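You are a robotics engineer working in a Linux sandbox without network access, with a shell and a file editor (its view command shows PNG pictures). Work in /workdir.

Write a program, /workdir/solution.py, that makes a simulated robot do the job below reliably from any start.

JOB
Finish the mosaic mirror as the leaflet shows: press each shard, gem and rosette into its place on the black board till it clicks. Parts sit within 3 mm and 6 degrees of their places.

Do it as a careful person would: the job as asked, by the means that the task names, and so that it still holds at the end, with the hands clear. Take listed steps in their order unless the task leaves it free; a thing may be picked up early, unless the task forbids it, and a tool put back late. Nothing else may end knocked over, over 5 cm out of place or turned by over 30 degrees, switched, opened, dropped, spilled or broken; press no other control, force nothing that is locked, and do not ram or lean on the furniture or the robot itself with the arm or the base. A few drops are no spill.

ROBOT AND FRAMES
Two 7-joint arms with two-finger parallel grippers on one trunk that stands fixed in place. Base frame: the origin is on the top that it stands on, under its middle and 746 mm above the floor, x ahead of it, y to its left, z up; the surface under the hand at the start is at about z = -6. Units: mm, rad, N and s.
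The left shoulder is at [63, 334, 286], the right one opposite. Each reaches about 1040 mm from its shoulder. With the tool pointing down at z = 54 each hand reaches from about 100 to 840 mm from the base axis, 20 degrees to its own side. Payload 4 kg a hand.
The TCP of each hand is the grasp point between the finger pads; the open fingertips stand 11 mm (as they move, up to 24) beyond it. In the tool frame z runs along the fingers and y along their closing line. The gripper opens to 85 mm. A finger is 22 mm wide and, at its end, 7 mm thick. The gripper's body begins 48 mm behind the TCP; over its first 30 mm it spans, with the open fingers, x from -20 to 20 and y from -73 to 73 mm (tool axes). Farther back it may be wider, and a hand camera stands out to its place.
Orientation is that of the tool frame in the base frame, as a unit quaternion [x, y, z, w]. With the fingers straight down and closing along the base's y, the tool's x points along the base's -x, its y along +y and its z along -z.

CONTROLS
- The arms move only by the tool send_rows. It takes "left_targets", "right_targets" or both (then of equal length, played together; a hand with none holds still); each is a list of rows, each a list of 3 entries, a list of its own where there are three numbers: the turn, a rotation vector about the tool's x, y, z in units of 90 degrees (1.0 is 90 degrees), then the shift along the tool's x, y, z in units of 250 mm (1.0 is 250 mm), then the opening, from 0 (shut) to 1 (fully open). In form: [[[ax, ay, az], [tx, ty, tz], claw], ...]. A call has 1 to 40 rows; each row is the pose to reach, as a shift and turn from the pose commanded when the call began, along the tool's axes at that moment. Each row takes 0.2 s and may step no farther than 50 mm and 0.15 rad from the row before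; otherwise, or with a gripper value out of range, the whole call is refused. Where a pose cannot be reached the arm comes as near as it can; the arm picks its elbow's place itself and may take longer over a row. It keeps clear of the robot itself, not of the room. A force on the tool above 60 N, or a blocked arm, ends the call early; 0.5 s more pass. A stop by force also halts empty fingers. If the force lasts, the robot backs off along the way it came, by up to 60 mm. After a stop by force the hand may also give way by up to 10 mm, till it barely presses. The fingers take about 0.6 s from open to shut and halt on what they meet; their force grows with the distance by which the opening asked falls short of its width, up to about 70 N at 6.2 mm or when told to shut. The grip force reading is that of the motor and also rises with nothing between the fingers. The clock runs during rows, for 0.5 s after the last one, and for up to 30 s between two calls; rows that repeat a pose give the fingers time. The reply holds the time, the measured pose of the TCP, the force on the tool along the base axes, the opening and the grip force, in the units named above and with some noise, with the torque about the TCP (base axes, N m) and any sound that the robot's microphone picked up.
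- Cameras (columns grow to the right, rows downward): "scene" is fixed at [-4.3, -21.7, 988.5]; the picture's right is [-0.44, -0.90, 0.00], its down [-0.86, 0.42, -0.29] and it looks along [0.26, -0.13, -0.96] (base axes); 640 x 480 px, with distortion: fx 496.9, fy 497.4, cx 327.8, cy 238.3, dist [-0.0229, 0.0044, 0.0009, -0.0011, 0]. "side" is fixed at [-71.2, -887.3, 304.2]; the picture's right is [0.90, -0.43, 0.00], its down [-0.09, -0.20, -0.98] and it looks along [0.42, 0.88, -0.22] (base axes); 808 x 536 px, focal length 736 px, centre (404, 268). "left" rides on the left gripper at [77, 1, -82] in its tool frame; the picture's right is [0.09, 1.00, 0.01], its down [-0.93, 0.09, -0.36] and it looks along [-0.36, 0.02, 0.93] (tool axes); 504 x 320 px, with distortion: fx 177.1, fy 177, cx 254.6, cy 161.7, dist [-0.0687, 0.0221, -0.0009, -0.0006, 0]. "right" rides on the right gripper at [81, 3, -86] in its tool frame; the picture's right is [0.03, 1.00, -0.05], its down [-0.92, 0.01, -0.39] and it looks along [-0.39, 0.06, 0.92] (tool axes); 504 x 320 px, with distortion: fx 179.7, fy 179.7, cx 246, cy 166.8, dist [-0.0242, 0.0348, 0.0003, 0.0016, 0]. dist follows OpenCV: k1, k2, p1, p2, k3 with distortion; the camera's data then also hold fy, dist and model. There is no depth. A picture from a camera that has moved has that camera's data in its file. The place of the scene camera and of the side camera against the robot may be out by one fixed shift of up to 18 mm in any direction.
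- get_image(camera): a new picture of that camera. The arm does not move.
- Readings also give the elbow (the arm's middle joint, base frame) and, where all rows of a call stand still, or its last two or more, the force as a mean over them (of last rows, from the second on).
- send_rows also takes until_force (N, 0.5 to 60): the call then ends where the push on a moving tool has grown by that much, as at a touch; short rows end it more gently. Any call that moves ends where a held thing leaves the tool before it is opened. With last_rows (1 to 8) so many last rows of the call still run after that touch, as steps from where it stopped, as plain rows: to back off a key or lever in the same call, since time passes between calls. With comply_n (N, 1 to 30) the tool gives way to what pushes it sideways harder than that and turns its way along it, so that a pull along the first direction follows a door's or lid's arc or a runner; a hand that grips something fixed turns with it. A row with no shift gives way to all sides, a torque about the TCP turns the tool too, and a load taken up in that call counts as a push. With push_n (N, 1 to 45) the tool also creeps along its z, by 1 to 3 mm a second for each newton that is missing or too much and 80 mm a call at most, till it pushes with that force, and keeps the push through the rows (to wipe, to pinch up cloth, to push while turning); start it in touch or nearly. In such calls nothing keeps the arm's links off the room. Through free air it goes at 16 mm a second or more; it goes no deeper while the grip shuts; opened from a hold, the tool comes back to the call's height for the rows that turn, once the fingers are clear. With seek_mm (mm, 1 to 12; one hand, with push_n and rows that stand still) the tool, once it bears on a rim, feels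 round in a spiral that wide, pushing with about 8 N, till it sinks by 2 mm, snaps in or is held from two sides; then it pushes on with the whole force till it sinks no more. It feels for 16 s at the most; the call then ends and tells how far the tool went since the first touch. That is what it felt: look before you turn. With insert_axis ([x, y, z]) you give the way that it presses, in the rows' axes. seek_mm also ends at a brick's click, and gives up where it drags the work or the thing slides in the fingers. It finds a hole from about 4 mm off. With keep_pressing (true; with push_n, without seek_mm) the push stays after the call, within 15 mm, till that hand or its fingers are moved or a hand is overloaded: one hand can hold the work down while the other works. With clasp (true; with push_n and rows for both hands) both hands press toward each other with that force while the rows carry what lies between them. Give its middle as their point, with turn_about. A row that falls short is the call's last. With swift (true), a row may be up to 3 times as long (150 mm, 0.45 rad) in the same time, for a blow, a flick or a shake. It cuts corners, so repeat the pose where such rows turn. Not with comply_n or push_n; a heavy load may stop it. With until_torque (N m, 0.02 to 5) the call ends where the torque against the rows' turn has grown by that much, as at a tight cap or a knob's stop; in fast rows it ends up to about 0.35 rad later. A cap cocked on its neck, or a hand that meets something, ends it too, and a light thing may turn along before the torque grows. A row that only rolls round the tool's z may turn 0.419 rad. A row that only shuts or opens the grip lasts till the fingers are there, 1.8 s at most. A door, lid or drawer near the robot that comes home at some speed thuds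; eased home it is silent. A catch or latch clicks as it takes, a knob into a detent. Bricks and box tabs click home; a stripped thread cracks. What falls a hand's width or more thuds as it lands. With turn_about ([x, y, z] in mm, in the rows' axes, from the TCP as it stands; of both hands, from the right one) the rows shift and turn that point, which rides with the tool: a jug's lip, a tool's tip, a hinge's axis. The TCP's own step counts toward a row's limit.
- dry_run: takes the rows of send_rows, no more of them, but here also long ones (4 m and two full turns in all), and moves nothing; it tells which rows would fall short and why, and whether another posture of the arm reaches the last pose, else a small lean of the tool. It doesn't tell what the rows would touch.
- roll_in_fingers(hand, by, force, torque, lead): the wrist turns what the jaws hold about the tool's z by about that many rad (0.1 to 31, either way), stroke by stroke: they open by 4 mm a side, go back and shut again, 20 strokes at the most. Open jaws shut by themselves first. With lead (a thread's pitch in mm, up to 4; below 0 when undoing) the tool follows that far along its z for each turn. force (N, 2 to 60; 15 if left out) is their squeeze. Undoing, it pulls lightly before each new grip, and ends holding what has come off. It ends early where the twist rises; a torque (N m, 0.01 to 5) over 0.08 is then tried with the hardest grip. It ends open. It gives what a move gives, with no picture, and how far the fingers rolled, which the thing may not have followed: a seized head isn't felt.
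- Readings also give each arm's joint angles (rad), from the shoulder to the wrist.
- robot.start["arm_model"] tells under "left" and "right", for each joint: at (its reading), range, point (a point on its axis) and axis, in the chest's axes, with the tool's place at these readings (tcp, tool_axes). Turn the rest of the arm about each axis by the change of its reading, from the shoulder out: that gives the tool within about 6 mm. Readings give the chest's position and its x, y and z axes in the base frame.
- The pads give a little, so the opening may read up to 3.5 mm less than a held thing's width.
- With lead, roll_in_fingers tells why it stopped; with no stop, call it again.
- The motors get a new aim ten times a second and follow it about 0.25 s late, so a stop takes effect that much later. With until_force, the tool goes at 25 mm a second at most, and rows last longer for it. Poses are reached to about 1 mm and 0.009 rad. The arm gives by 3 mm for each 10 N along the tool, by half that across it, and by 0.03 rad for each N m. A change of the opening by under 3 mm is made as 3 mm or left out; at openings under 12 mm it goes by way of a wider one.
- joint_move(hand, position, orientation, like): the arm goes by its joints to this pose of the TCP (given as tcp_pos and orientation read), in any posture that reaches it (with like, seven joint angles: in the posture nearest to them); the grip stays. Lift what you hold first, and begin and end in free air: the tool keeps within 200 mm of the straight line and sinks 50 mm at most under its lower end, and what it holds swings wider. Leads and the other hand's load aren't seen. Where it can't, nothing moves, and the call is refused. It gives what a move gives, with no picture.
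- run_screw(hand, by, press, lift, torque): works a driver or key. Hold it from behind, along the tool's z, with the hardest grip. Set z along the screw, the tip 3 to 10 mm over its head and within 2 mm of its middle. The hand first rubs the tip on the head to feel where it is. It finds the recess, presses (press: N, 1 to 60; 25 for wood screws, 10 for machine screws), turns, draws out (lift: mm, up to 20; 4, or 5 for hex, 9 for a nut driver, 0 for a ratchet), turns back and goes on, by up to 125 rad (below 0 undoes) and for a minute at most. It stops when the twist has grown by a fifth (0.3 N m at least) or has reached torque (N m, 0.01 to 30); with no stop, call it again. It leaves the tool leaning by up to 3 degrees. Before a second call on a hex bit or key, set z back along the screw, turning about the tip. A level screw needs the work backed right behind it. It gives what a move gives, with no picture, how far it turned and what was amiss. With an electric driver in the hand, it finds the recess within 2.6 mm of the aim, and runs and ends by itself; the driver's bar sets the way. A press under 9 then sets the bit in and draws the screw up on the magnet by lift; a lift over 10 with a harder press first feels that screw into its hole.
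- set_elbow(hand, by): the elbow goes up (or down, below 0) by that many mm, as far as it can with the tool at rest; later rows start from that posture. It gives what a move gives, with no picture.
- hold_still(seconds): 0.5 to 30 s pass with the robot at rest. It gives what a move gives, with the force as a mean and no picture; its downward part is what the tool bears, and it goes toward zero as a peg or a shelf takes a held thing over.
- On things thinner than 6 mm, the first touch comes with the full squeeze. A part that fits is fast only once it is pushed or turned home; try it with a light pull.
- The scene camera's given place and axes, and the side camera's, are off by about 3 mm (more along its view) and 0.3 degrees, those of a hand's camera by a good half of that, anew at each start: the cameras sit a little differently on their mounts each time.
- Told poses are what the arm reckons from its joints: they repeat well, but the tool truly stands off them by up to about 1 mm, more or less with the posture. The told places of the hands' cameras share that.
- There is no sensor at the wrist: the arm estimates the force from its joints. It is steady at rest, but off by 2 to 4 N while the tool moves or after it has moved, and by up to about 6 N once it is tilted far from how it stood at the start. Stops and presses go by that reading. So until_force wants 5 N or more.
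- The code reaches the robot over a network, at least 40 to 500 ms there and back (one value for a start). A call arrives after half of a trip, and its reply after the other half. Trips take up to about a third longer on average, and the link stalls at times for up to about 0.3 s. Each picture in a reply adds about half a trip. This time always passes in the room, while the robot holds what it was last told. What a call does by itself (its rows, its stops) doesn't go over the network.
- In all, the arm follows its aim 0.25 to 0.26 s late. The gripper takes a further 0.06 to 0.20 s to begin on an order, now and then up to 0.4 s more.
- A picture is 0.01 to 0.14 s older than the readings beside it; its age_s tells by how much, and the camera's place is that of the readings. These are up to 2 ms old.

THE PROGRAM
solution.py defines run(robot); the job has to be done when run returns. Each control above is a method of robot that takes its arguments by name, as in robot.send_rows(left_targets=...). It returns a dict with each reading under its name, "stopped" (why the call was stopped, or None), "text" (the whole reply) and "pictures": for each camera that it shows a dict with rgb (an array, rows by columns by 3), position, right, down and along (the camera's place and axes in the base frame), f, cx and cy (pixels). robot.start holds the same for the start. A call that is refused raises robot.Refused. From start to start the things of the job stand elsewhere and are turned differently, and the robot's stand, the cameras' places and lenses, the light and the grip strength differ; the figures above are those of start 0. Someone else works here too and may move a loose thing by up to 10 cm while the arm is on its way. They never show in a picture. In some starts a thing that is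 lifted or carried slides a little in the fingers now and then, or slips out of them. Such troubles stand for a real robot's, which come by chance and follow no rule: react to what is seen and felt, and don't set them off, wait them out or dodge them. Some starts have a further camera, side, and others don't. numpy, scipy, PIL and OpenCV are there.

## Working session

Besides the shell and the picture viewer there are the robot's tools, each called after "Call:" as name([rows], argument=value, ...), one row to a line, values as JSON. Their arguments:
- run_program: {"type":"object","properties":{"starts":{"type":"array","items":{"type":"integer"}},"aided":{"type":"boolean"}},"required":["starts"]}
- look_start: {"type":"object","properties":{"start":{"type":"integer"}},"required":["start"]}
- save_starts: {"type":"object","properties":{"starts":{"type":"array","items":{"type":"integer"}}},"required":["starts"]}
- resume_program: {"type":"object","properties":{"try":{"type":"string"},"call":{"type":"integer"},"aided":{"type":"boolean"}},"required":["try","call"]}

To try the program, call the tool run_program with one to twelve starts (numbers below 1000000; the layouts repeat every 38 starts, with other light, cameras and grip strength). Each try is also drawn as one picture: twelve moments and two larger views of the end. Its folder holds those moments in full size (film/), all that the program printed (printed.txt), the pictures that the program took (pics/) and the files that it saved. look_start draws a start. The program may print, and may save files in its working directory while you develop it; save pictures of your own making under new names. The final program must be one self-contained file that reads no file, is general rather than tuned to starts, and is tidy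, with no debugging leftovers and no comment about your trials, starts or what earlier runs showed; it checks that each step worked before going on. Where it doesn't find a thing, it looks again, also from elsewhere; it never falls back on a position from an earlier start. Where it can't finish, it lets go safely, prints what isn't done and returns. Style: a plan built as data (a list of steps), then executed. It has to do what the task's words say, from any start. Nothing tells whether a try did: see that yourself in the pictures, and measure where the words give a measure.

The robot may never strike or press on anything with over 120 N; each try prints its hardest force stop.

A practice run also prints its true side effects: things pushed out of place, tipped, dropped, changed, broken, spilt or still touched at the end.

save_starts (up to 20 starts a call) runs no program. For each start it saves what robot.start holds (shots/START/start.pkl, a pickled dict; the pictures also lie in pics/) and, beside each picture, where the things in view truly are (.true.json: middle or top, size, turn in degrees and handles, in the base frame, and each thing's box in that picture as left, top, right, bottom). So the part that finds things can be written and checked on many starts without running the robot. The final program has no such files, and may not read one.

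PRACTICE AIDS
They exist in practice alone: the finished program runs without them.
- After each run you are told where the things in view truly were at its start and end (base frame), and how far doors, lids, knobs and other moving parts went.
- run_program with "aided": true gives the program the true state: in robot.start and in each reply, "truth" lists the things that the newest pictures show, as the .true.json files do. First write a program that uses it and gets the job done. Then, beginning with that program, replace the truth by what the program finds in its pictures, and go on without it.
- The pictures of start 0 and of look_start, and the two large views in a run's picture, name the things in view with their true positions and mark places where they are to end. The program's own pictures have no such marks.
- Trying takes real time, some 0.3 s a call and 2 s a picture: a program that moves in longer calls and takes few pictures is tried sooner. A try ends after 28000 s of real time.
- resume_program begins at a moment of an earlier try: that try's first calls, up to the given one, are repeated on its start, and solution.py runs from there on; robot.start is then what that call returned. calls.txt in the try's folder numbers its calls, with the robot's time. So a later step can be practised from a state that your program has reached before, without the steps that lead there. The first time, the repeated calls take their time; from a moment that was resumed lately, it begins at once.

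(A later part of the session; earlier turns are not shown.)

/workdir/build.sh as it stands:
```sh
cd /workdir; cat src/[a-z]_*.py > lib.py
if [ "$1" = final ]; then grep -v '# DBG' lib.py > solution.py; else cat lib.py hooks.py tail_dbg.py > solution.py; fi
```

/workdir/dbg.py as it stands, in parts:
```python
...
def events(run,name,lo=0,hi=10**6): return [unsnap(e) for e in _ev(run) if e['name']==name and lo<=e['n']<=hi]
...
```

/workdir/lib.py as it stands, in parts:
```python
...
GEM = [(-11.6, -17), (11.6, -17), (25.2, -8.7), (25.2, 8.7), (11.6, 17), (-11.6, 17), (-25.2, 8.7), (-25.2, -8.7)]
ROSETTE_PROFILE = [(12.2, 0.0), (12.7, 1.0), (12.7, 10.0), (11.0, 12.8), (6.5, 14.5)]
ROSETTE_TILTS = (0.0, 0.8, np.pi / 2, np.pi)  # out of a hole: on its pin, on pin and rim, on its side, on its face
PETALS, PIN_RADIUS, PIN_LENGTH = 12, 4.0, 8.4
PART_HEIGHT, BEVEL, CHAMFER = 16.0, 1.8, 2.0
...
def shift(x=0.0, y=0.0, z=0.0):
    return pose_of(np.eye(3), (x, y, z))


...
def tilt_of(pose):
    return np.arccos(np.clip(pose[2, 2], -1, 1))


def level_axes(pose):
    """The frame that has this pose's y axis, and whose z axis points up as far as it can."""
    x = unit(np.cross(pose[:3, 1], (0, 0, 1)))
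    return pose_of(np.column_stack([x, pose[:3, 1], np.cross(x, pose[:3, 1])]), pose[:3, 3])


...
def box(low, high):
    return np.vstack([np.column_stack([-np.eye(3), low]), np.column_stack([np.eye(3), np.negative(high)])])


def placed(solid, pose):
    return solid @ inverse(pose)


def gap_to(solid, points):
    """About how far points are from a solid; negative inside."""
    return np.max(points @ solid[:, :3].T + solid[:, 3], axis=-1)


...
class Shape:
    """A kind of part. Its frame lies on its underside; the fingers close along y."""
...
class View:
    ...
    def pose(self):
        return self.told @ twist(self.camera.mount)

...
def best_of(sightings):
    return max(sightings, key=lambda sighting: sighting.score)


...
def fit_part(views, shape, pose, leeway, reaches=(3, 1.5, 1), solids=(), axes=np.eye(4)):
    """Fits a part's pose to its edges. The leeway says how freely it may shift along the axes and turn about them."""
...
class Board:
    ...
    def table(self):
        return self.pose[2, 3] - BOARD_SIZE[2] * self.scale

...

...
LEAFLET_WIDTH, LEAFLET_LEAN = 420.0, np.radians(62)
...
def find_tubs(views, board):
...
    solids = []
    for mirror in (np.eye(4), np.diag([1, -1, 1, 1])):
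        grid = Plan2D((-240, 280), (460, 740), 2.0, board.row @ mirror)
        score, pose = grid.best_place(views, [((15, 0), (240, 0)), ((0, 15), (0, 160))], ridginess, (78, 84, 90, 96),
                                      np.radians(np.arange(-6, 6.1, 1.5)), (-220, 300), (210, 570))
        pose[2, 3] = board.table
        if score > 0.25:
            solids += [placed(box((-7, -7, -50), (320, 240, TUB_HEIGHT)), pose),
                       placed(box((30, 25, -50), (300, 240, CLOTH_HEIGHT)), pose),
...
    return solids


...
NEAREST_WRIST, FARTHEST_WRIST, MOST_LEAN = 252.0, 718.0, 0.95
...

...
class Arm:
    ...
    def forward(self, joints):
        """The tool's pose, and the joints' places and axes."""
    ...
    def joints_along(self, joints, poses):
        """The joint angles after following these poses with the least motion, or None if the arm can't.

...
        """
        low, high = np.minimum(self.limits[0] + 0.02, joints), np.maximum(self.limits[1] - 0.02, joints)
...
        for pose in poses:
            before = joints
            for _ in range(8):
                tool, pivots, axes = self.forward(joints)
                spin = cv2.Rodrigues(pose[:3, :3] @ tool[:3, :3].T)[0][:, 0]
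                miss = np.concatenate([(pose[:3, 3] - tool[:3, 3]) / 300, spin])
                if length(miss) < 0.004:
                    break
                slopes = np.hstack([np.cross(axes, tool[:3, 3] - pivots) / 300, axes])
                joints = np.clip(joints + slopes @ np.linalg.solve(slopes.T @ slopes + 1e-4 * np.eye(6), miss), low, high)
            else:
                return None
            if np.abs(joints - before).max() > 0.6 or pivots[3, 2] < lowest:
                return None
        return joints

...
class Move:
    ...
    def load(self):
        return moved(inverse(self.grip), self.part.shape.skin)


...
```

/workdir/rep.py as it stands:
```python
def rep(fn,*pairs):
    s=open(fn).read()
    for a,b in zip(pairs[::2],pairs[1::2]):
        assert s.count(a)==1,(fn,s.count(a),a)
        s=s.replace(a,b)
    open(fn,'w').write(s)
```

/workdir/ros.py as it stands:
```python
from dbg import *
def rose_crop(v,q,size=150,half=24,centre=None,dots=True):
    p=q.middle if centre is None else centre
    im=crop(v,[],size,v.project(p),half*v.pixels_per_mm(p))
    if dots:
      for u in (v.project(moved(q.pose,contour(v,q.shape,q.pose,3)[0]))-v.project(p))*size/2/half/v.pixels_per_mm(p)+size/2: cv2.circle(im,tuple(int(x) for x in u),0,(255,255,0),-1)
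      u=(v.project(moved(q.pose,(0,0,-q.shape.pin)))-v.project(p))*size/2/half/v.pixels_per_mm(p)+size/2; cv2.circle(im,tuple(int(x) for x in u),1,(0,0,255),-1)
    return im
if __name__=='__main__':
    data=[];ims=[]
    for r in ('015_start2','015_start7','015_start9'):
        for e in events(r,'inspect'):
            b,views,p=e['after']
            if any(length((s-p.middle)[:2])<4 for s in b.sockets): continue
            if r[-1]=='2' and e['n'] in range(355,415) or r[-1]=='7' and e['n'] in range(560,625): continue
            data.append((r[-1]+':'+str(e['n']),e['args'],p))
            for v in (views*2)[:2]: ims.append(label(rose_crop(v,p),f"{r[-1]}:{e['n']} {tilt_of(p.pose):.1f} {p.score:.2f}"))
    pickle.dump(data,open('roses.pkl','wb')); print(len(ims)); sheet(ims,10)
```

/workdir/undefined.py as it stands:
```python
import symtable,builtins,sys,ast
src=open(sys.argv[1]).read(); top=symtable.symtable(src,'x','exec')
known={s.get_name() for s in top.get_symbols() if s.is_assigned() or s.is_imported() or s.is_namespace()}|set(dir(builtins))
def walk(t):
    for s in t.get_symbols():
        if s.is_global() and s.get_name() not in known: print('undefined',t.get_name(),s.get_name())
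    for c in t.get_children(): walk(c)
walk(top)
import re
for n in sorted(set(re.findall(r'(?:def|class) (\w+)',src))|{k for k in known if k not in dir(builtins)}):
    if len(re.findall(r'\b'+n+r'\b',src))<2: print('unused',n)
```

View /workdir/v/o.png

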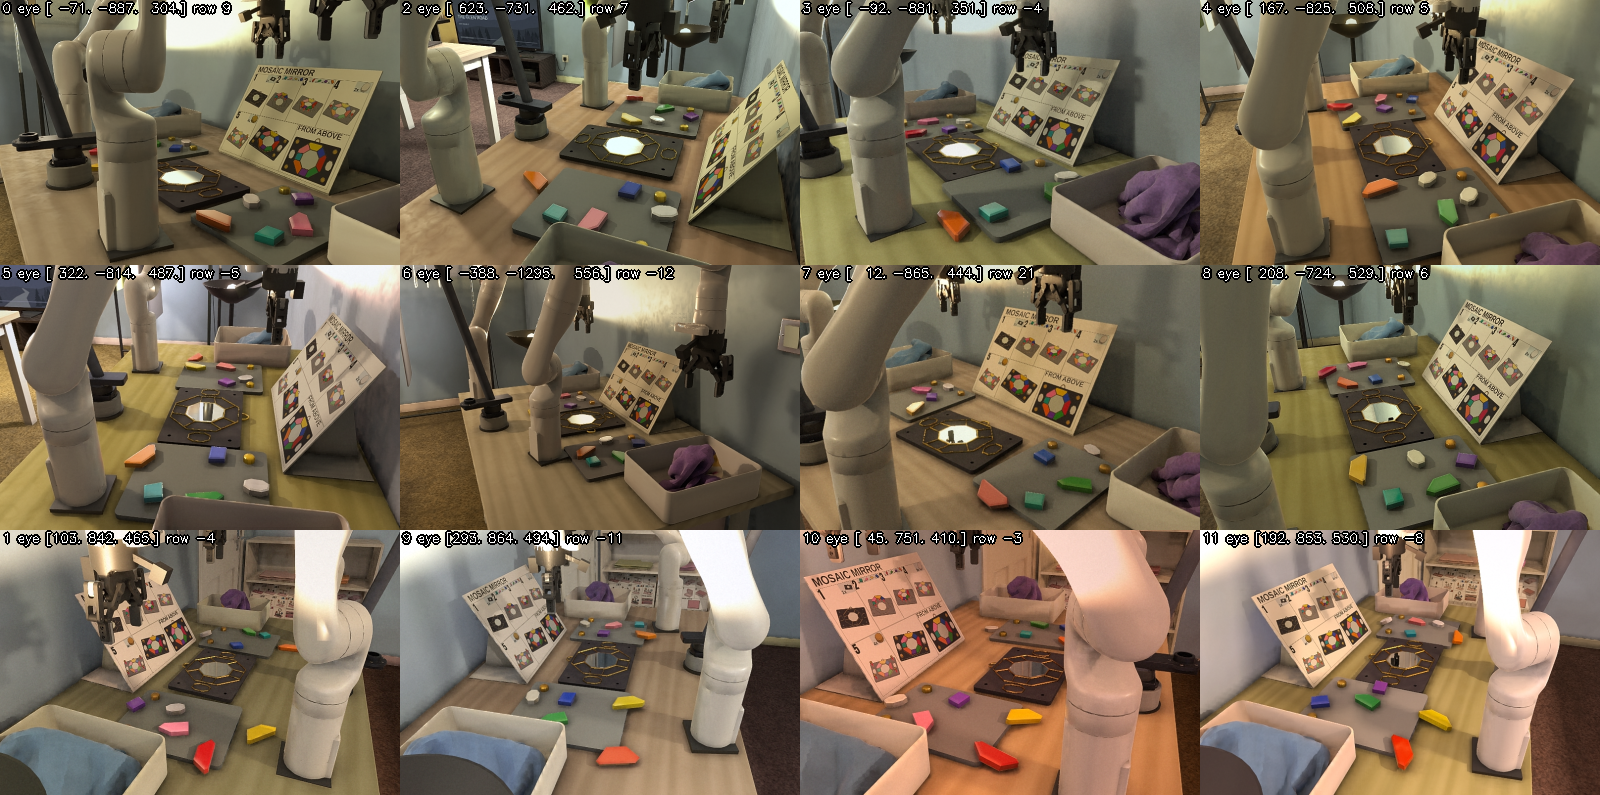

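```bash
cd /workdir && python - <<'EOF'
from rep import rep
rep('src/f_arm.py',
"""ELBOW_ROOM = np.array([(0, 0, -1, 360), (0, 0.8, -0.6, -200), (0, -0.8, -0.6, -200)])
PARK_BEARING, HARDEST_PUSH = 0.7, 52.0""","""LOWEST_ELBOW, PARK_BEARING, HARDEST_PUSH = 365.0, 0.7, 52.0""",
"""        The elbow has to stay over the table's middle or high up, clear of whatever stands around.""",
"""        The elbow has to stay above what stands on and beside the table.""",
"sag = max(gap_to(ELBOW_ROOM, self.forward(joints)[1][3]) + 5, 0)","lowest = min(self.forward(joints)[1][3, 2] - 5, LOWEST_ELBOW)",
"gap_to(ELBOW_ROOM, pivots[3]) > sag","pivots[3, 2] < lowest")
rep('src/e_room.py',"TUB_HEIGHT, CLOTH_HEIGHT = 98.0, 130.0","TUB_HEIGHT, CLOTH_HEIGHT, LAMP_HEIGHT = 98.0, 130.0, 320.0",
'''"""Solids over the laundry tubs, from the rims' corners that are nearest to the board."""''',
'''"""Solids over the laundry tubs and what stands beyond them, from the rims' corners that are nearest to the board."""''',
"""(300, 240, CLOTH_HEIGHT)), pose)]""","""(300, 240, CLOTH_HEIGHT)), pose),
                       placed(box((-200, 250, -50), (500, 600, LAMP_HEIGHT)), pose)]""")
EOF
sh build.sh; export OMP_NUM_THREADS=1 OPENBLAS_NUM_THREADS=1; python t12.py 18 35 37 14 7
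cat > t31.py <<'EOF'
"""tune the rosette profile"""
from ros import *
import lib
D=[(n,a[1],q) for n,a,q in pickle.load(open('roses2.pkl','rb')) if n not in('9:354','7:338','7:365','7:403')]
D+=[(n,a[1],q) for n,a,q in pickle.load(open('roses.pkl','rb')) if n in('2:253','2:304','7:262','7:473','7:680','9:164','9:185','2:498')]
for r in('start38','start43','start52'):
    D+=[(r,e['after'][1],e['after'][2]) for e in events(r,'inspect') if e['after'][2].shape.pin][:2]
def test(prof,pr,pl):
    lib.ROSETTE_PROFILE,lib.PIN_RADIUS,lib.PIN_LENGTH=prof,pr,pl; sc=[];tl=[]
    for n,views,q in D:
        sh=Shape('rosette',q.shape.scale)
        f=best_of([fit_part(views,sh,q.pose@shift(z=z),(20,20,2,1e-4,1e-4+.1*abs(q.pose[2,0]),.01+.2*abs(q.pose[2,0])),(2,1.5,1,1),axes=level_axes(q.pose)) for z in(-1,1)])
        sc.append(f.score)
        if .5<tilt_of(q.pose)<1: tl.append(tilt_of(f.pose))
    return np.mean(sc),np.median(tl)
p=np.array([12.2,12.7,10,11,12.8,6.5,14.5,4,8.4])
mk=lambda p:([(p[0],0),(p[1],1),(p[1],p[2]),(p[3],p[4]),(p[5],p[6])],p[7],p[8])
best=test(*mk(p)); print(best)
for st in (.6,.3):
    for k in (1,6,0,2,3,4,5,7,8):
        for sg in (-1,1):
            ok=False
            while True:
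                q=p.copy(); q[k]+=sg*st*(2 if k==5 else .5 if k==1 else 1); t=test(*mk(q))
                if t[0]>best[0]+.001: best,p,ok=t,q,True
                else: break
            if ok: break
    print(p,best,flush=True)
EOF
timeout 560 python t31.py
```

```text
18 3s red:drag/l l0.5 n0 c13; red:fit/l l0.4 n0 c5
35 3s orange:drag/r l0.8 n1 c14; orange:lay/r l0.4 n0 c13
37 4s teal:drag/l l0.0 n0 c6; yellow:fit/r l0.4 n0 c5; red:lay/l l0.8 n0 c12
14 4s pink:drag/r l0.0 n0 c6; red:lay/l l0.9 n2 c15
7 5s orange:lay/l l0.8 n6 c11; orange:fit/l l0.2 n12 c4; gem:drag/r l0.0 n0 c6
(np.float64(0.7514816791169975), np.float64(0.7566607725594284))
[11.6 13.  10.  11.  12.8  6.5 14.5  3.4  7.8] (np.float64(0.7746133941327017), np.float64(0.7513253080607428))
[11.6 13.  10.  11.  12.8  6.5 14.5  3.7  7.8] (np.float64(0.7769769772595503), np.float64(0.7495501123013294))
```

```bash
cd /workdir && python - <<'EOF'
from rep import rep
rep('src/a_kit.py',"[(12.2, 0.0),","[(11.8, 0.0),","(0.0, 0.8, np.pi / 2","(0.0, 0.77, np.pi / 2","12, 4.0, 8.4","12, 3.7, 8.4")
EOF
sh build.sh; python undefined.py lib.py; rm -rf runs/00[3-7]* runs/01[01]*; df -h . | tail -1
```

```text
/dev/vda        252G  3.9G   78G   5% /
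```

Call:
run_program(starts=[44,56,57,70,71,73])

```text
start 44: the program ran to its end; ended at 658 s after 441 calls; force stops 0; side effects: none; picture: runs/017_start44/film.png
truly, at the start (base frame, mm): black mirror board middle [292.0, -173.0, 2.0], turned 168.0 degrees; blue shard middle [337.0, -454.0, 13.0], turned 5.0 degrees; yellow shard middle [181.0, 39.0, 1.0], turned -108.0 degrees; pink shard middle [375.0, 125.0, 13.0], turned -49.0 degrees; teal shard middle [142.0, -473.0, 13.0], turned -11.0 degrees; orange shard middle [158.0, -412.0, 13.0], turned 66.0 degrees; purple shard middle [335.0, -7.0, 13.0], turned 117.0 degrees; green shard middle [227.0, -501.0, 13.0], turned -137.0 degrees; red shard middle [248.0, 158.0, 13.0], turned 126.0 degrees; white gem middle [423.0, 50.0, 13.0], turned -168.0 degrees; white gem middle [260.0, -375.0, 13.0], turned -89.0 degrees; gold rosette middle [462.0, 124.0, 8.0], turned -129.0 degrees; gold rosette middle [349.0, -403.0, 8.0], turned 120.0 degrees; gold rosette middle [434.0, -23.0, 8.0], turned 161.0 degrees; gold rosette middle [321.0, -549.0, 8.0], turned -74.0 degrees; mirror leaflet middle [562.0, -202.0, 126.0], turned -99.0 degrees
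truly, at the end (base frame, mm): black mirror board middle [292.0, -173.0, 2.0], turned 168.0 degrees; blue shard middle [235.0, -203.0, 15.0], turned 168.0 degrees; yellow shard middle [282.0, -232.0, 15.0], turned 168.0 degrees; pink shard middle [339.0, -220.0, 15.0], turned 168.0 degrees; teal shard middle [364.0, -176.0, 15.0], turned 168.0 degrees; orange shard middle [360.0, -119.0, 15.0], turned 169.0 degrees; purple shard middle [313.0, -94.0, 15.0], turned 168.0 degrees; green shard middle [258.0, -97.0, 15.0], turned 168.0 degrees; red shard middle [225.0, -149.0, 15.0], turned 168.0 degrees; white gem middle [412.0, -187.0, 15.0], turned 168.0 degrees; white gem middle [177.0, -137.0, 15.0], turned -12.0 degrees; gold rosette middle [427.0, -115.0, 10.0], turned -78.0 degrees; gold rosette middle [397.0, -259.0, 10.0], turned 139.0 degrees; gold rosette middle [162.0, -210.0, 10.0], turned 131.0 degrees; gold rosette middle [192.0, -65.0, 10.0], turned -72.0 degrees
[441] The mosaic mirror is finished.

start 56: the program ran to its end; ended at 782 s after 420 calls; force stops 0; side effects: none; picture: runs/017_start56/film.png
truly, at the start (base frame, mm): black mirror board middle [309.0, -22.0, 8.0], turned -88.0 degrees; blue shard middle [368.0, -190.0, 18.0], turned 56.0 degrees; yellow shard middle [141.0, 218.0, 6.0], turned 18.0 degrees; pink shard middle [304.0, 301.0, 18.0], turned -76.0 degrees; teal shard middle [243.0, -371.0, 18.0], turned -119.0 degrees; orange shard middle [198.0, -246.0, 18.0], turned -8.0 degrees; purple shard middle [326.0, 223.0, 18.0], turned -44.0 degrees; green shard middle [327.0, -364.0, 18.0], turned 74.0 degrees; red shard middle [181.0, 394.0, 6.0], turned -39.0 degrees; white gem middle [422.0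, 246.0, 18.0], turned -46.0 degrees; white gem middle [398.0, -287.0, 18.0], turned 147.0 degrees; gold rosette middle [406.0, 328.0, 13.0], turned -158.0 degrees; gold rosette middle [423.0, -217.0, 13.0], turned -8.0 degrees; gold rosette middle [415.0, 186.0, 13.0], turned -179.0 degrees; gold rosette middle [433.0, -359.0, 13.0], turned -27.0 degrees; blue shorts middle [419.0, 508.0, 36.0], its own corners (two of the hem, then the upper outer ends) [[427.0, 554.0, 4.0], [298.0, 537.0, 4.0], [306.0, 432.0, 8.0], [456.0, 417.0, 5.0]], the middle of its top edge [345.0, 483.0, 4.0], 18% lying open
truly, at the end (base frame, mm): black mirror board middle [241.0, -18.0, 8.0], turned -89.0 degrees; blue shard middle [281.0, -65.0, 20.0], turned -89.0 degrees; yellow shard middle [298.0, -16.0, 20.0], turned -89.0 degrees; pink shard middle [275.0, 35.0, 20.0], turned -89.0 degrees; teal shard middle [229.0, 49.0, 20.0], turned -89.0 degrees; orange shard middle [198.0, -246.0, 18.0], turned -8.0 degrees; purple shard middle [326.0, 223.0, 18.0], turned -44.0 degrees; green shard middle [327.0, -364.0, 18.0], turned 74.0 degrees; red shard middle [181.0, 394.0, 6.0], turned -39.0 degrees; white gem middle [422.0, 246.0, 18.0], turned -46.0 degrees; white gem middle [398.0, -287.0, 18.0], turned 147.0 degrees; gold rosette middle [406.0, 328.0, 13.0], turned -158.0 degrees; gold rosette middle [423.0, -217.0, 13.0], turned -8.0 degrees; gold rosette middle [414.0, 186.0, 13.0], turned -179.0 degrees; gold rosette middle [433.0, -359.0, 13.0], turned -27.0 degrees; blue shorts middle [419.0, 508.0, 36.0], its own corners (two of the hem, then the upper outer ends) [[427.0, 554.0, 4.0], [298.0, 537.0, 4.0], [306.0, 432.0, 8.0], [456.0, 417.0, 5.0]], the middle of its top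 edge [345.0, 483.0, 4.0], 18% lying open
[56] find the board and the parts: the board is not where it seemed to be
[213] press in the red shard: there is no way to take the part
[243] press in the red shard: there is no way to take the part
[272] press in the red shard: there is no way to take the part
[302] press in the red shard: there is no way to take the part
[332] press in the red shard: there is no way to take the part
[361] press in the red shard: there is no way to take the part
[391] press in the red shard: there is no way to take the part
[420] press in the red shard: there is no way to take the part
[420] Not done: press in the red shard; press in the green shard; press in the purple shard; press in the orange shard; press in gem 1; press in gem 2; pres

start 57: the program ran to its end; ended at 672 s after 447 calls; force stops 0; side effects: none; picture: runs/017_start57/film.png
truly, at the start (base frame, mm): black mirror board middle [308.0, -253.0, 8.0], turned -100.0 degrees; blue shard middle [374.0, -27.0, 19.0], turned 3.0 degrees; yellow shard middle [275.0, -2.0, 19.0], turned -71.0 degrees; pink shard middle [381.0, 69.0, 19.0], turned -108.0 degrees; teal shard middle [187.0, -569.0, 19.0], turned -9.0 degrees; orange shard middle [96.0, -460.0, 7.0], turned 92.0 degrees; purple shard middle [288.0, -491.0, 19.0], turned 37.0 degrees; green shard middle [274.0, -559.0, 19.0], turned 33.0 degrees; red shard middle [280.0, 161.0, 15.0], turned -17.0 degrees; white gem middle [492.0, -37.0, 19.0], turned 33.0 degrees; white gem middle [366.0, -550.0, 19.0], turned -150.0 degrees; gold rosette middle [474.0, 72.0, 14.0], turned 5.0 degrees; gold rosette middle [382.0, -468.0, 14.0], turned -162.0 degrees; gold rosette middle [449.0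, -74.0, 14.0], turned -16.0 degrees; gold rosette middle [357.0, -615.0, 14.0], turned -151.0 degrees; second shard tray middle [271.0, -524.0, 5.0], turned -100.0 degrees
truly, at the end (base frame, mm): black mirror board middle [307.0, -253.0, 8.0], turned -99.0 degrees; blue shard middle [340.0, -309.0, 21.0], turned -99.0 degrees; yellow shard middle [366.0, -261.0, 21.0], turned -100.0 degrees; pink shard middle [353.0, -204.0, 21.0], turned -99.0 degrees; teal shard middle [308.0, -182.0, 21.0], turned -99.0 degrees; orange shard middle [251.0, -188.0, 21.0], turned -100.0 degrees; purple shard middle [228.0, -236.0, 21.0], turned -100.0 degrees; green shard middle [234.0, -290.0, 21.0], turned -99.0 degrees; red shard middle [287.0, -321.0, 21.0], turned -100.0 degrees; white gem middle [316.0, -133.0, 21.0], turned 80.0 degrees; white gem middle [277.0, -370.0, 21.0], turned -99.0 degrees; gold rosette middle [244.0, -121.0, 16.0], turned 20.0 degrees; gold rosette middle [349.0, -382.0, 16.0], turned -157.0 degrees; gold rosette middle [389.0, -145.0, 16.0], turned -40.0 degrees; gold rosette middle [204.0, -358.0, 16.0], turned 143.0 degrees; second shard tray middle [271.0, -524.0, 5.0], turned -100.0 degrees
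[447] The mosaic mirror is finished.

start 70: the program ran to its end; ended at 702 s after 435 calls; force stops 0; side effects: none; picture: runs/017_start70/film.png
truly, at the start (base frame, mm): black mirror board middle [302.0, -217.0, 8.0], turned -101.0 degrees; blue shard middle [297.0, -414.0, 19.0], turned 147.0 degrees; yellow shard middle [207.0, 44.0, 19.0], turned -35.0 degrees; pink shard middle [239.0, -567.0, 19.0], turned -163.0 degrees; teal shard middle [152.0, -531.0, 19.0], turned -17.0 degrees; orange shard middle [70.0, -468.0, 14.0], turned -137.0 degrees; purple shard middle [369.0, -21.0, 19.0], turned -99.0 degrees; green shard middle [375.0, 105.0, 19.0], turned 76.0 degrees; red shard middle [199.0, 169.0, 14.0], turned -120.0 degrees; white gem middle [476.0, 47.0, 19.0], turned 50.0 degrees; white gem middle [367.0, -536.0, 19.0], turned -168.0 degrees; gold rosette middle [468.0, 112.0, 14.0], turned 73.0 degrees; gold rosette middle [356.0, -435.0, 14.0], turned 112.0 degrees; gold rosette middle [440.0, -41.0, 14.0], turned 70.0 degrees; gold rosette middle [326.0, -587.0, 14.0], turned -109.0 degrees; first shard tray middle [352.0, 54.0, 5.0], turned -100.0 degrees
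truly, at the end (base frame, mm): black mirror board middle [302.0, -217.0, 8.0], turned -101.0 degrees; blue shard middle [334.0, -276.0, 21.0], turned -101.0 degrees; yellow shard middle [363.0, -227.0, 21.0], turned -101.0 degrees; pink shard middle [350.0, -167.0, 21.0], turned -101.0 degrees; teal shard middle [304.0, -142.0, 21.0], turned -101.0 degrees; orange shard middle [245.0, -147.0, 21.0], turned -101.0 degrees; purple shard middle [219.0, -196.0, 21.0], turned -101.0 degrees; green shard middle [223.0, -253.0, 21.0], turned -101.0 degrees; red shard middle [278.0, -287.0, 21.0], turned -101.0 degrees; white gem middle [315.0, -91.0, 21.0], turned 79.0 degrees; white gem middle [266.0, -338.0, 21.0], turned 79.0 degrees; gold rosette middle [239.0, -76.0, 16.0], turned 79.0 degrees; gold rosette middle [341.0, -353.0, 16.0], turned 114.0 degrees; gold rosette middle [390.0, -106.0, 16.0], turned 76.0 degrees; gold rosette middle [191.0, -323.0, 16.0], turned 177.0 degrees; second shard tray middle [239.0, -491.0, 5.0], turned -101.0 degrees
[435] The mosaic mirror is finished.

start 71: the program ran to its end; ended at 709 s after 463 calls; force stops 0; side effects: none; picture: runs/017_start71/film.png
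truly, at the start (base frame, mm): black mirror board middle [346.0, -96.0, 2.0], turned -90.0 degrees; blue shard middle [479.0, -366.0, 13.0], turned -29.0 degrees; yellow shard middle [179.0, 117.0, 1.0], turned -93.0 degrees; pink shard middle [384.0, -414.0, 13.0], turned 129.0 degrees; teal shard middle [267.0, -409.0, 13.0], turned -180.0 degrees; orange shard middle [177.0, -330.0, 7.0], turned 72.0 degrees; purple shard middle [366.0, -334.0, 13.0], turned -170.0 degrees; green shard middle [345.0, 233.0, 13.0], turned -17.0 degrees; red shard middle [196.0, 263.0, 9.0], turned 155.0 degrees; white gem middle [492.0, 195.0, 13.0], turned -58.0 degrees; white gem middle [363.0, 152.0, 13.0], turned -109.0 degrees; gold rosette middle [456.0, 256.0, 8.0], turned -84.0 degrees; gold rosette middle [459.0, -292.0, 8.0], turned -166.0 degrees; gold rosette middle [457.0, 102.0, 8.0], turned -129.0 degrees; gold rosette middle [460.0, -446.0, 8.0], turned 52.0 degrees; mirror leaflet middle [625.0, -94.0, 125.0], turned -90.0 degrees
truly, at the end (base frame, mm): black mirror board middle [347.0, -95.0, 2.0], turned -90.0 degrees; blue shard middle [389.0, -146.0, 15.0], turned -90.0 degrees; yellow shard middle [408.0, -94.0, 15.0], turned -90.0 degrees; pink shard middle [384.0, -38.0, 15.0], turned -90.0 degrees; teal shard middle [335.0, -23.0, 15.0], turned -90.0 degrees; orange shard middle [278.0, -38.0, 15.0], turned -90.0 degrees; purple shard middle [263.0, -92.0, 15.0], turned -90.0 degrees; green shard middle [278.0, -146.0, 15.0], turned -90.0 degrees; red shard middle [337.0, -168.0, 15.0], turned -90.0 degrees; white gem middle [335.0, -219.0, 15.0], turned -90.0 degrees; white gem middle [335.0, 28.0, 15.0], turned -90.0 degrees; gold rosette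 middle [260.0, 28.0, 10.0], turned -61.0 degrees; gold rosette middle [411.0, -219.0, 10.0], turned -156.0 degrees; gold rosette middle [411.0, 29.0, 10.0], turned -122.0 degrees; gold rosette middle [260.0, -219.0, 10.0], turned 0.0 degrees
[126] press in the yellow shard: the right arm did not get there: stopped in row 4 (right hand): the held thing left the tool; the commanded pose is now the
[463] The mosaic mirror is finished.

start 73: the program ran to its end; ended at 709 s after 432 calls; force stops 0; side effects: none; picture: runs/017_start73/film.png
truly, at the start (base frame, mm): black mirror board middle [332.0, -168.0, 3.0], turned -96.0 degrees; blue shard middle [344.0, 66.0, 13.0], turned 89.0 degrees; yellow shard middle [182.0, 120.0, 1.0], turned -96.0 degrees; pink shard middle [323.0, -468.0, 13.0], turned -161.0 degrees; teal shard middle [202.0, -496.0, 13.0], turned 107.0 degrees; orange shard middle [157.0, -372.0, 7.0], turned -30.0 degrees; purple shard middle [301.0, -378.0, 13.0], turned -79.0 degrees; green shard middle [360.0, 150.0, 13.0], turned -137.0 degrees; red shard middle [238.0, 246.0, 7.0], turned -123.0 degrees; white gem middle [465.0, 85.0, 13.0], turned -116.0 degrees; white gem middle [396.0, -426.0, 13.0], turned 144.0 degrees; gold rosette middle [466.0, 171.0, 8.0], turned 133.0 degrees; gold rosette middle [410.0, -379.0, 8.0], turned 95.0 degrees; gold rosette middle [454.0, 27.0, 8.0], turned 154.0 degrees; gold rosette middle [390.0, -522.0, 8.0], turned 91.0 degrees; mirror leaflet middle [602.0, -121.0, 126.0], turned -94.0 degrees
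truly, at the end (base frame, mm): black mirror board middle [332.0, -168.0, 3.0], turned -96.0 degrees; blue shard middle [367.0, -220.0, 15.0], turned -97.0 degrees; yellow shard middle [390.0, -173.0, 15.0], turned -96.0 degrees; pink shard middle [374.0, -118.0, 15.0], turned -97.0 degrees; teal shard middle [329.0, -99.0, 15.0], turned -97.0 degrees; orange shard middle [275.0, -107.0, 15.0], turned -96.0 degrees; purple shard middle [254.0, -155.0, 15.0], turned -96.0 degrees; green shard middle [263.0, -208.0, 15.0], turned -96.0 degrees; red shard middle [316.0, -235.0, 15.0], turned -96.0 degrees; white gem middle [335.0, -51.0, 15.0], turned -96.0 degrees; white gem middle [309.0, -282.0, 15.0], turned 83.0 degrees; gold rosette middle [264.0, -43.0, 10.0], turned 139.0 degrees; gold rosette middle [379.0, -290.0, 10.0], turned 82.0 degrees; gold rosette middle [406.0, -59.0, 10.0], turned 144.0 degrees; gold rosette middle [238.0, -274.0, 10.0], turned 58.0 degrees
[432] The mosaic mirror is finished.
```

```bash
cd /workdir && wc -l src/* && cat src/g_plan.py
```

```text
  273 src/a_kit.py
  166 src/b_view.py
  210 src/c_parts.py
  145 src/d_board.py
  240 src/e_room.py
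  295 src/f_arm.py
  209 src/g_plan.py
  333 src/h_job.py
 1871 total


# ---------------------------------------------------------------- choosing how to move a part

CARRY_HEIGHT = 42.0
RELEASE_GAP = 3.5
DETOUR_COST = 5.0


@dataclass(order=True)
class Move:
    """A way to bring a part to a goal pose. The action is "fit", "press", "lay" or "drag"."""
    cost: float
    action: str = field(compare=False)
    arm: Arm = field(compare=False)
    part: Sighting = field(compare=False)
    grip: np.ndarray = field(compare=False)
    goal: np.ndarray = field(compare=False)
    opening: float = field(compare=False, default=0.0)

    @property
    def pick(self):
        return self.part.pose @ self.grip

    @property
    def place(self):
        return self.goal @ self.grip

    @property
    def load(self):
        return moved(inverse(self.grip), self.part.shape.skin)


def turning_grips(shape):
    """Grips from all round the level axis of a rosette that has fallen over, and what each costs."""
    pad = box((-11, -1, -30), (11, 1, tip_depth(shape.width)))
    flank = np.linspace((0, 0, 1), (0, 0, shape.wall), 10)
    for yaw, lean, slide, depth in itertools.product((0, np.pi), np.arange(32) * np.pi / 16, range(-6, 7, 2), (0.5, 2.5, 4.5)):
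        tool = shift(*flank.mean(0)) @ turn(z=yaw) @ DOWN @ turn(y=lean) @ shift(slide, 0, depth - tip_depth(shape.width))
        uncovered = np.mean(gap_to(pad, moved(inverse(tool), flank)) > 0)
        if uncovered < 0.45:
            yield tool, 4 * uncovered + abs(slide) / 10


def upright_grips(shape):
    """Grips from above, and what each costs."""
    pad = np.array([(x, 0, tip_depth(shape.width) - z) for x in np.linspace(-11, 11, 12) for z in range(30)])
    if shape.pin:
        yaws, slides, heights = np.arange(PETALS) * 2 * np.pi / PETALS, [0.0], [3.0]
    else:
        flats = [shape.outline[side * shape.outline[:, 1] > shape.width / 2 - 1, 0] for side in (1, -1)]
        ends = max(map(min, flats)) + 6, min(map(max, flats)) - 6
        yaws, slides = (0, np.pi), np.unique(np.clip(shape.middle[0] + np.arange(-21, 22, 7), *ends))
        heights = [3.0, (RIM_HEIGHT if shape.kind == "gem" else MIRROR_HEIGHT) * shape.scale + 1.7]
    for yaw, lean, slide, height in itertools.product(yaws, np.linspace(-MOST_LEAN, MOST_LEAN, 11), slides, heights):
        tool = turn(z=yaw) @ DOWN @ turn(y=lean)
        tool[2, 3] = height - moved(tool, pad)[:, 2].min()
        points = moved(tool, pad)
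        tool[:2, 3] = (slide, 0) - points[points[:, 2] < shape.wall, :2].mean(0)
        yield tool, abs(slide - shape.middle[0]) / 10 + height / 10 + 4 * lean ** 2


def grips(part):
    """Poses of the tool in the part's frame at which the pads hold its sides, and their costs."""
    poses, costs = zip(*(turning_grips if part.toppled else upright_grips)(part.shape))
    return np.array(poses), np.array(costs)


class Planner:
    def __init__(self, bench, arms):
        self.bench, self.arms = bench, arms

    def obstacles(self, without=None):
        return self.bench.solids(without) + [solid for arm in self.arms for solid in arm.column]

    def hover(self, tool, load):
        """The pose, drawn back between the fingers' planes, at which the load clears all parts."""
        up = (0, 0, 1) - tool[2, 1] * tool[:3, 1]
        rise = max(self.bench.board.table + CARRY_HEIGHT - moved(tool, load)[:, 2].min(), 24)
        return shift(*up * rise / up[2]) @ tool

    def pick_opening(self, move):
        """The opening with which the fingers get down beside the part, and a cost for how tight it is there."""
        solids, width = self.obstacles(move.part), move.part.shape.width
        way = between(self.hover(move.pick, move.load), move.pick, 8.0)
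        if move.arm.clearance(move.pick, width, solids)[0] > 1.0:
            for gap, cost in ((7.0, 0.0), (4.5, 1.0), (2.5, 3.0)):
                room = move.arm.clearance(way, width + 2 * gap, solids).min()
                if room > 1.8:
                    return width + 2 * gap, cost + max(4 - room, 0) / 2
        return None, np.inf

    def stopovers(self, part, seat):
        """Poses in which the part could lie with room all round, handy for an arm that reaches its seat, with their costs.

        A rosette is turned up stage by stage: from its face onto its side, and from there onto pin and rim.
        """
        bench, radius = self.bench, part.shape.radius
        points = at_height(np.mgrid[150:540:20, -460:461:20].reshape(2, -1).T, 0)
        points[:, 2] = bench.level(points)
        around = at_height(np.vstack([SPOKES[::2] * k for k in (0.3, 0.65, 1.0)]), 0)
        level = np.abs(bench.level(points[:, None] + (radius + 4) * around) - points[:, 2:]).max(1) < 0.5
        room = gap_to_any(self.obstacles(part), points[:, None] + max(radius + 5, 42) * around + (0, 0, 6)).min(1)
        points = points[level & (room > 2) & (gap_to(bench.board.solids()[0], points) > 10)]
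        wrists = np.vstack([points, seat[:3, 3]])[:, :2]
        unease = np.array([np.maximum(np.abs(length(wrists - arm.shoulder[:2]) - 480) - 180, 0) / 20 for arm in self.arms])
        costs = np.min(unease[:, :-1] + 3 * unease[:, -1:], 0) + length(points - seat[:3, 3]) / 300
        spots = []
        for k in np.argsort(costs):
            if len(spots) < 5 and all(length(points[k] - other) > 70 for _, other in spots):
                spots.append((costs[k] - costs.min(), points[k]))
        rests = [shift(z=2) @ rest for rest in part.shape.rests[1:3]] or part.shape.rests
        return [(cost + 4 * (tilt_of(rest) - tilt_of(part.pose)), shift(*spot) @ turn(z=k * np.pi / 4) @ rest)
                for cost, spot in spots for k in range(8) for rest in rests]

    def carries(self, part, goals):
        """The ways to carry a part to one of the goals, given as (cost, action, pose), the cheapest first."""
        poses, costs = grips(part)
        ends = np.array([part.pose] + [pose for _, _, pose in goals])
        places, lean = ends[1:, None] @ poses, np.arccos(-poses[:, 2, 2].clip(-1, 1))
        extra = np.array([cost + 12 * lean ** 2 * (action == "fit") for cost, action, _ in goals])
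        if part.toppled:
            tips = (ends[:, 2] @ poses @ [(-11, 11), (0, 0), [tip_depth(part.shape.width)] * 2, (1, 1)]).min(-1).T
            grounded = tips < self.bench.level(ends[:, :3] @ (*part.shape.middle, 1))[:, None] + 1.5
            extra[grounded[0] | grounded[1:]] = np.inf
        table = np.array([costs + extra + arm.strain(part.pose @ poses) + arm.strain(places) for arm in self.arms])
        solids, picks, waiting = self.obstacles(part), {}, []
        for a, g, k in zip(*np.unravel_index(np.argsort(table, None)[:np.isfinite(table).sum()], table.shape)):
            while waiting and waiting[0].cost <= table[a, g, k]:
                yield heapq.heappop(waiting)
            move = Move(table[a, g, k], goals[g][1], self.arms[a], part, poses[k], goals[g][2])
            if (a, k) not in picks:
                picks[a, k] = self.pick_opening(move)
            opening, cost = picks[a, k]
            if opening and all(move.arm.clearance(move.place, part.shape.width + 2 * gap, solids)[0] > 1.0
                               for gap in (0, RELEASE_GAP)):
                heapq.heappush(waiting, replace(move, cost=move.cost + cost, opening=opening))
        yield from sorted(waiting)

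    def touches(self, part, action, goal):
        """The ways to rest the shut fingertips on a part's middle and go with it to a goal, the cheapest first."""
        facing = part.solid[part.solid[:, 2] > 0.1]
        top = part.middle + (0, 0, np.min(-(facing[:, :3] @ part.middle + facing[:, 3]) / facing[:, 2]))
        moves, solids = [], self.obstacles(part)
        for arm, yaw, lean in itertools.product(self.arms, np.arange(12) * np.pi / 6, (0, 0.3, 0.55, 0.8)):
            tool = shift(*top) @ turn(z=yaw) @ DOWN @ turn(y=lean) @ shift(11.0 * (lean > 0), 0, -tip_depth(0))
            move = Move(0.0, action, arm, part, inverse(part.pose) @ tool, goal)
            moves.append(replace(move, cost=arm.strain(move.pick) + arm.strain(move.place)))
        return (move for move in sorted(moves)
                if move.cost < np.inf and move.arm.clearance([move.pick, move.place], 0, solids).min() > 1.0)

    def drags(self, part, detour):
        """The ways to drag a part that the fingers can't get round to where they can."""
        poses, costs = grips(part)
        solids, skin, goals = self.obstacles(part), moved(part.pose, part.shape.skin), []
        for distance, direction in itertools.product((20, 40, 65, 95), SPOKES[::2]):
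            way = skin + at_height(np.linspace(0, distance, 8)[:, None, None] * direction, 2.0)
            gaps, there = gap_to_any(solids, way).min(1), replace(part, pose=shift(*distance * direction) @ part.pose)
            if gaps.min() < min(gaps[0], 1.0) - 0.5 or there.middle[0] < 60:
                continue
            sunk = abs(self.bench.settled(part.shape, there.pose, 6 * direction)[2, 3] - there.pose[2, 3])
            after = Planner(self.bench.with_part(part, there), self.arms)
            table = np.array([costs + arm.strain(there.pose @ poses) for arm in self.arms])
            ease = min(table[a, k] + after.pick_opening(Move(0.0, "lay", self.arms[a], there, poses[k], there.pose))[1]
                       for a, k in zip(*np.unravel_index(np.argsort(table, None)[:6], table.shape)))
            goals.append((ease + distance / 40 + sunk / 4, there.pose))
        yield from sorted(replace(move, cost=detour + cost + move.cost / 2)
                          for cost, goal in sorted(goals, key=lambda entry: entry[0])[:8] if cost < np.inf
                          for move in itertools.islice(self.touches(part, "drag", goal), 4))

    def moves(self, parts, seat, detours):
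        """The ways to bring one of these parts nearer to the seat, the best first. What lies in the way goes first.

        Each detour that was taken before makes another one dearer.
        """
        for part in parts:
            if not part.pressed and part.shape.alike(part.pose, shift(z=2.5) @ seat, 4.0, 0.1):
                yield from self.touches(part, "press", part.pose)
        cell = placed(parts[0].shape.solid, seat)
        in_the_way = [part for part in self.bench.loose if gap_to(cell[:-2], moved(part.pose, part.shape.skin)).min() < 3]
        detour, dearer = DETOUR_COST * (1 + detours), []
        for part in sorted(in_the_way or parts, key=lambda part: length(part.middle - seat[:3, 3])):
            goals = [(0.0, "fit", seat @ symmetry) for symmetry in part.shape.symmetries if part in parts]
            if part.toppled or not (goals and part.shape.pin):
                goals += [(detour + cost, "lay", pose) for cost, pose in self.stopovers(part, seat)]
            for _ in range(PETALS // 2 * bool(tilt_of(part.pose) > 3)):
                if not any(self.carries(part, goals)):  # on its face, a rosette can be taken from any other side
                    part.pose = part.pose @ part.shape.symmetries[1]
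            carries = itertools.islice(self.carries(part, goals), 40)
            for move in carries:
                if move.cost > detour:
                    dearer.append(itertools.chain([move], carries))
                    break
                yield move
            if part.toppled or not part.shape.pin:
                dearer.append(self.drags(part, detour + 30 * part.toppled))
        yield from heapq.merge(*dearer)

    def legs(self, move):
        """The whole way of a move, from where the arm stands, or None if there is none."""
        arm = move.arm
        over_part, over_goal = self.hover(move.pick, move.load), self.hover(move.place, move.load)
        for there, joints in itertools.islice(arm.routes(arm.aim, arm.joints, over_part, self.obstacles(), move.opening), 1):
            down = between(over_part, move.pick)
            if move.action in ("drag", "press"):
                return [there, down + between(move.pick, move.place)]
            for across, _ in arm.routes(over_part, joints, over_goal, self.obstacles(move.part), move.opening, move.load):
                return [there + down, across + between(over_goal, move.place)]
        return None
```

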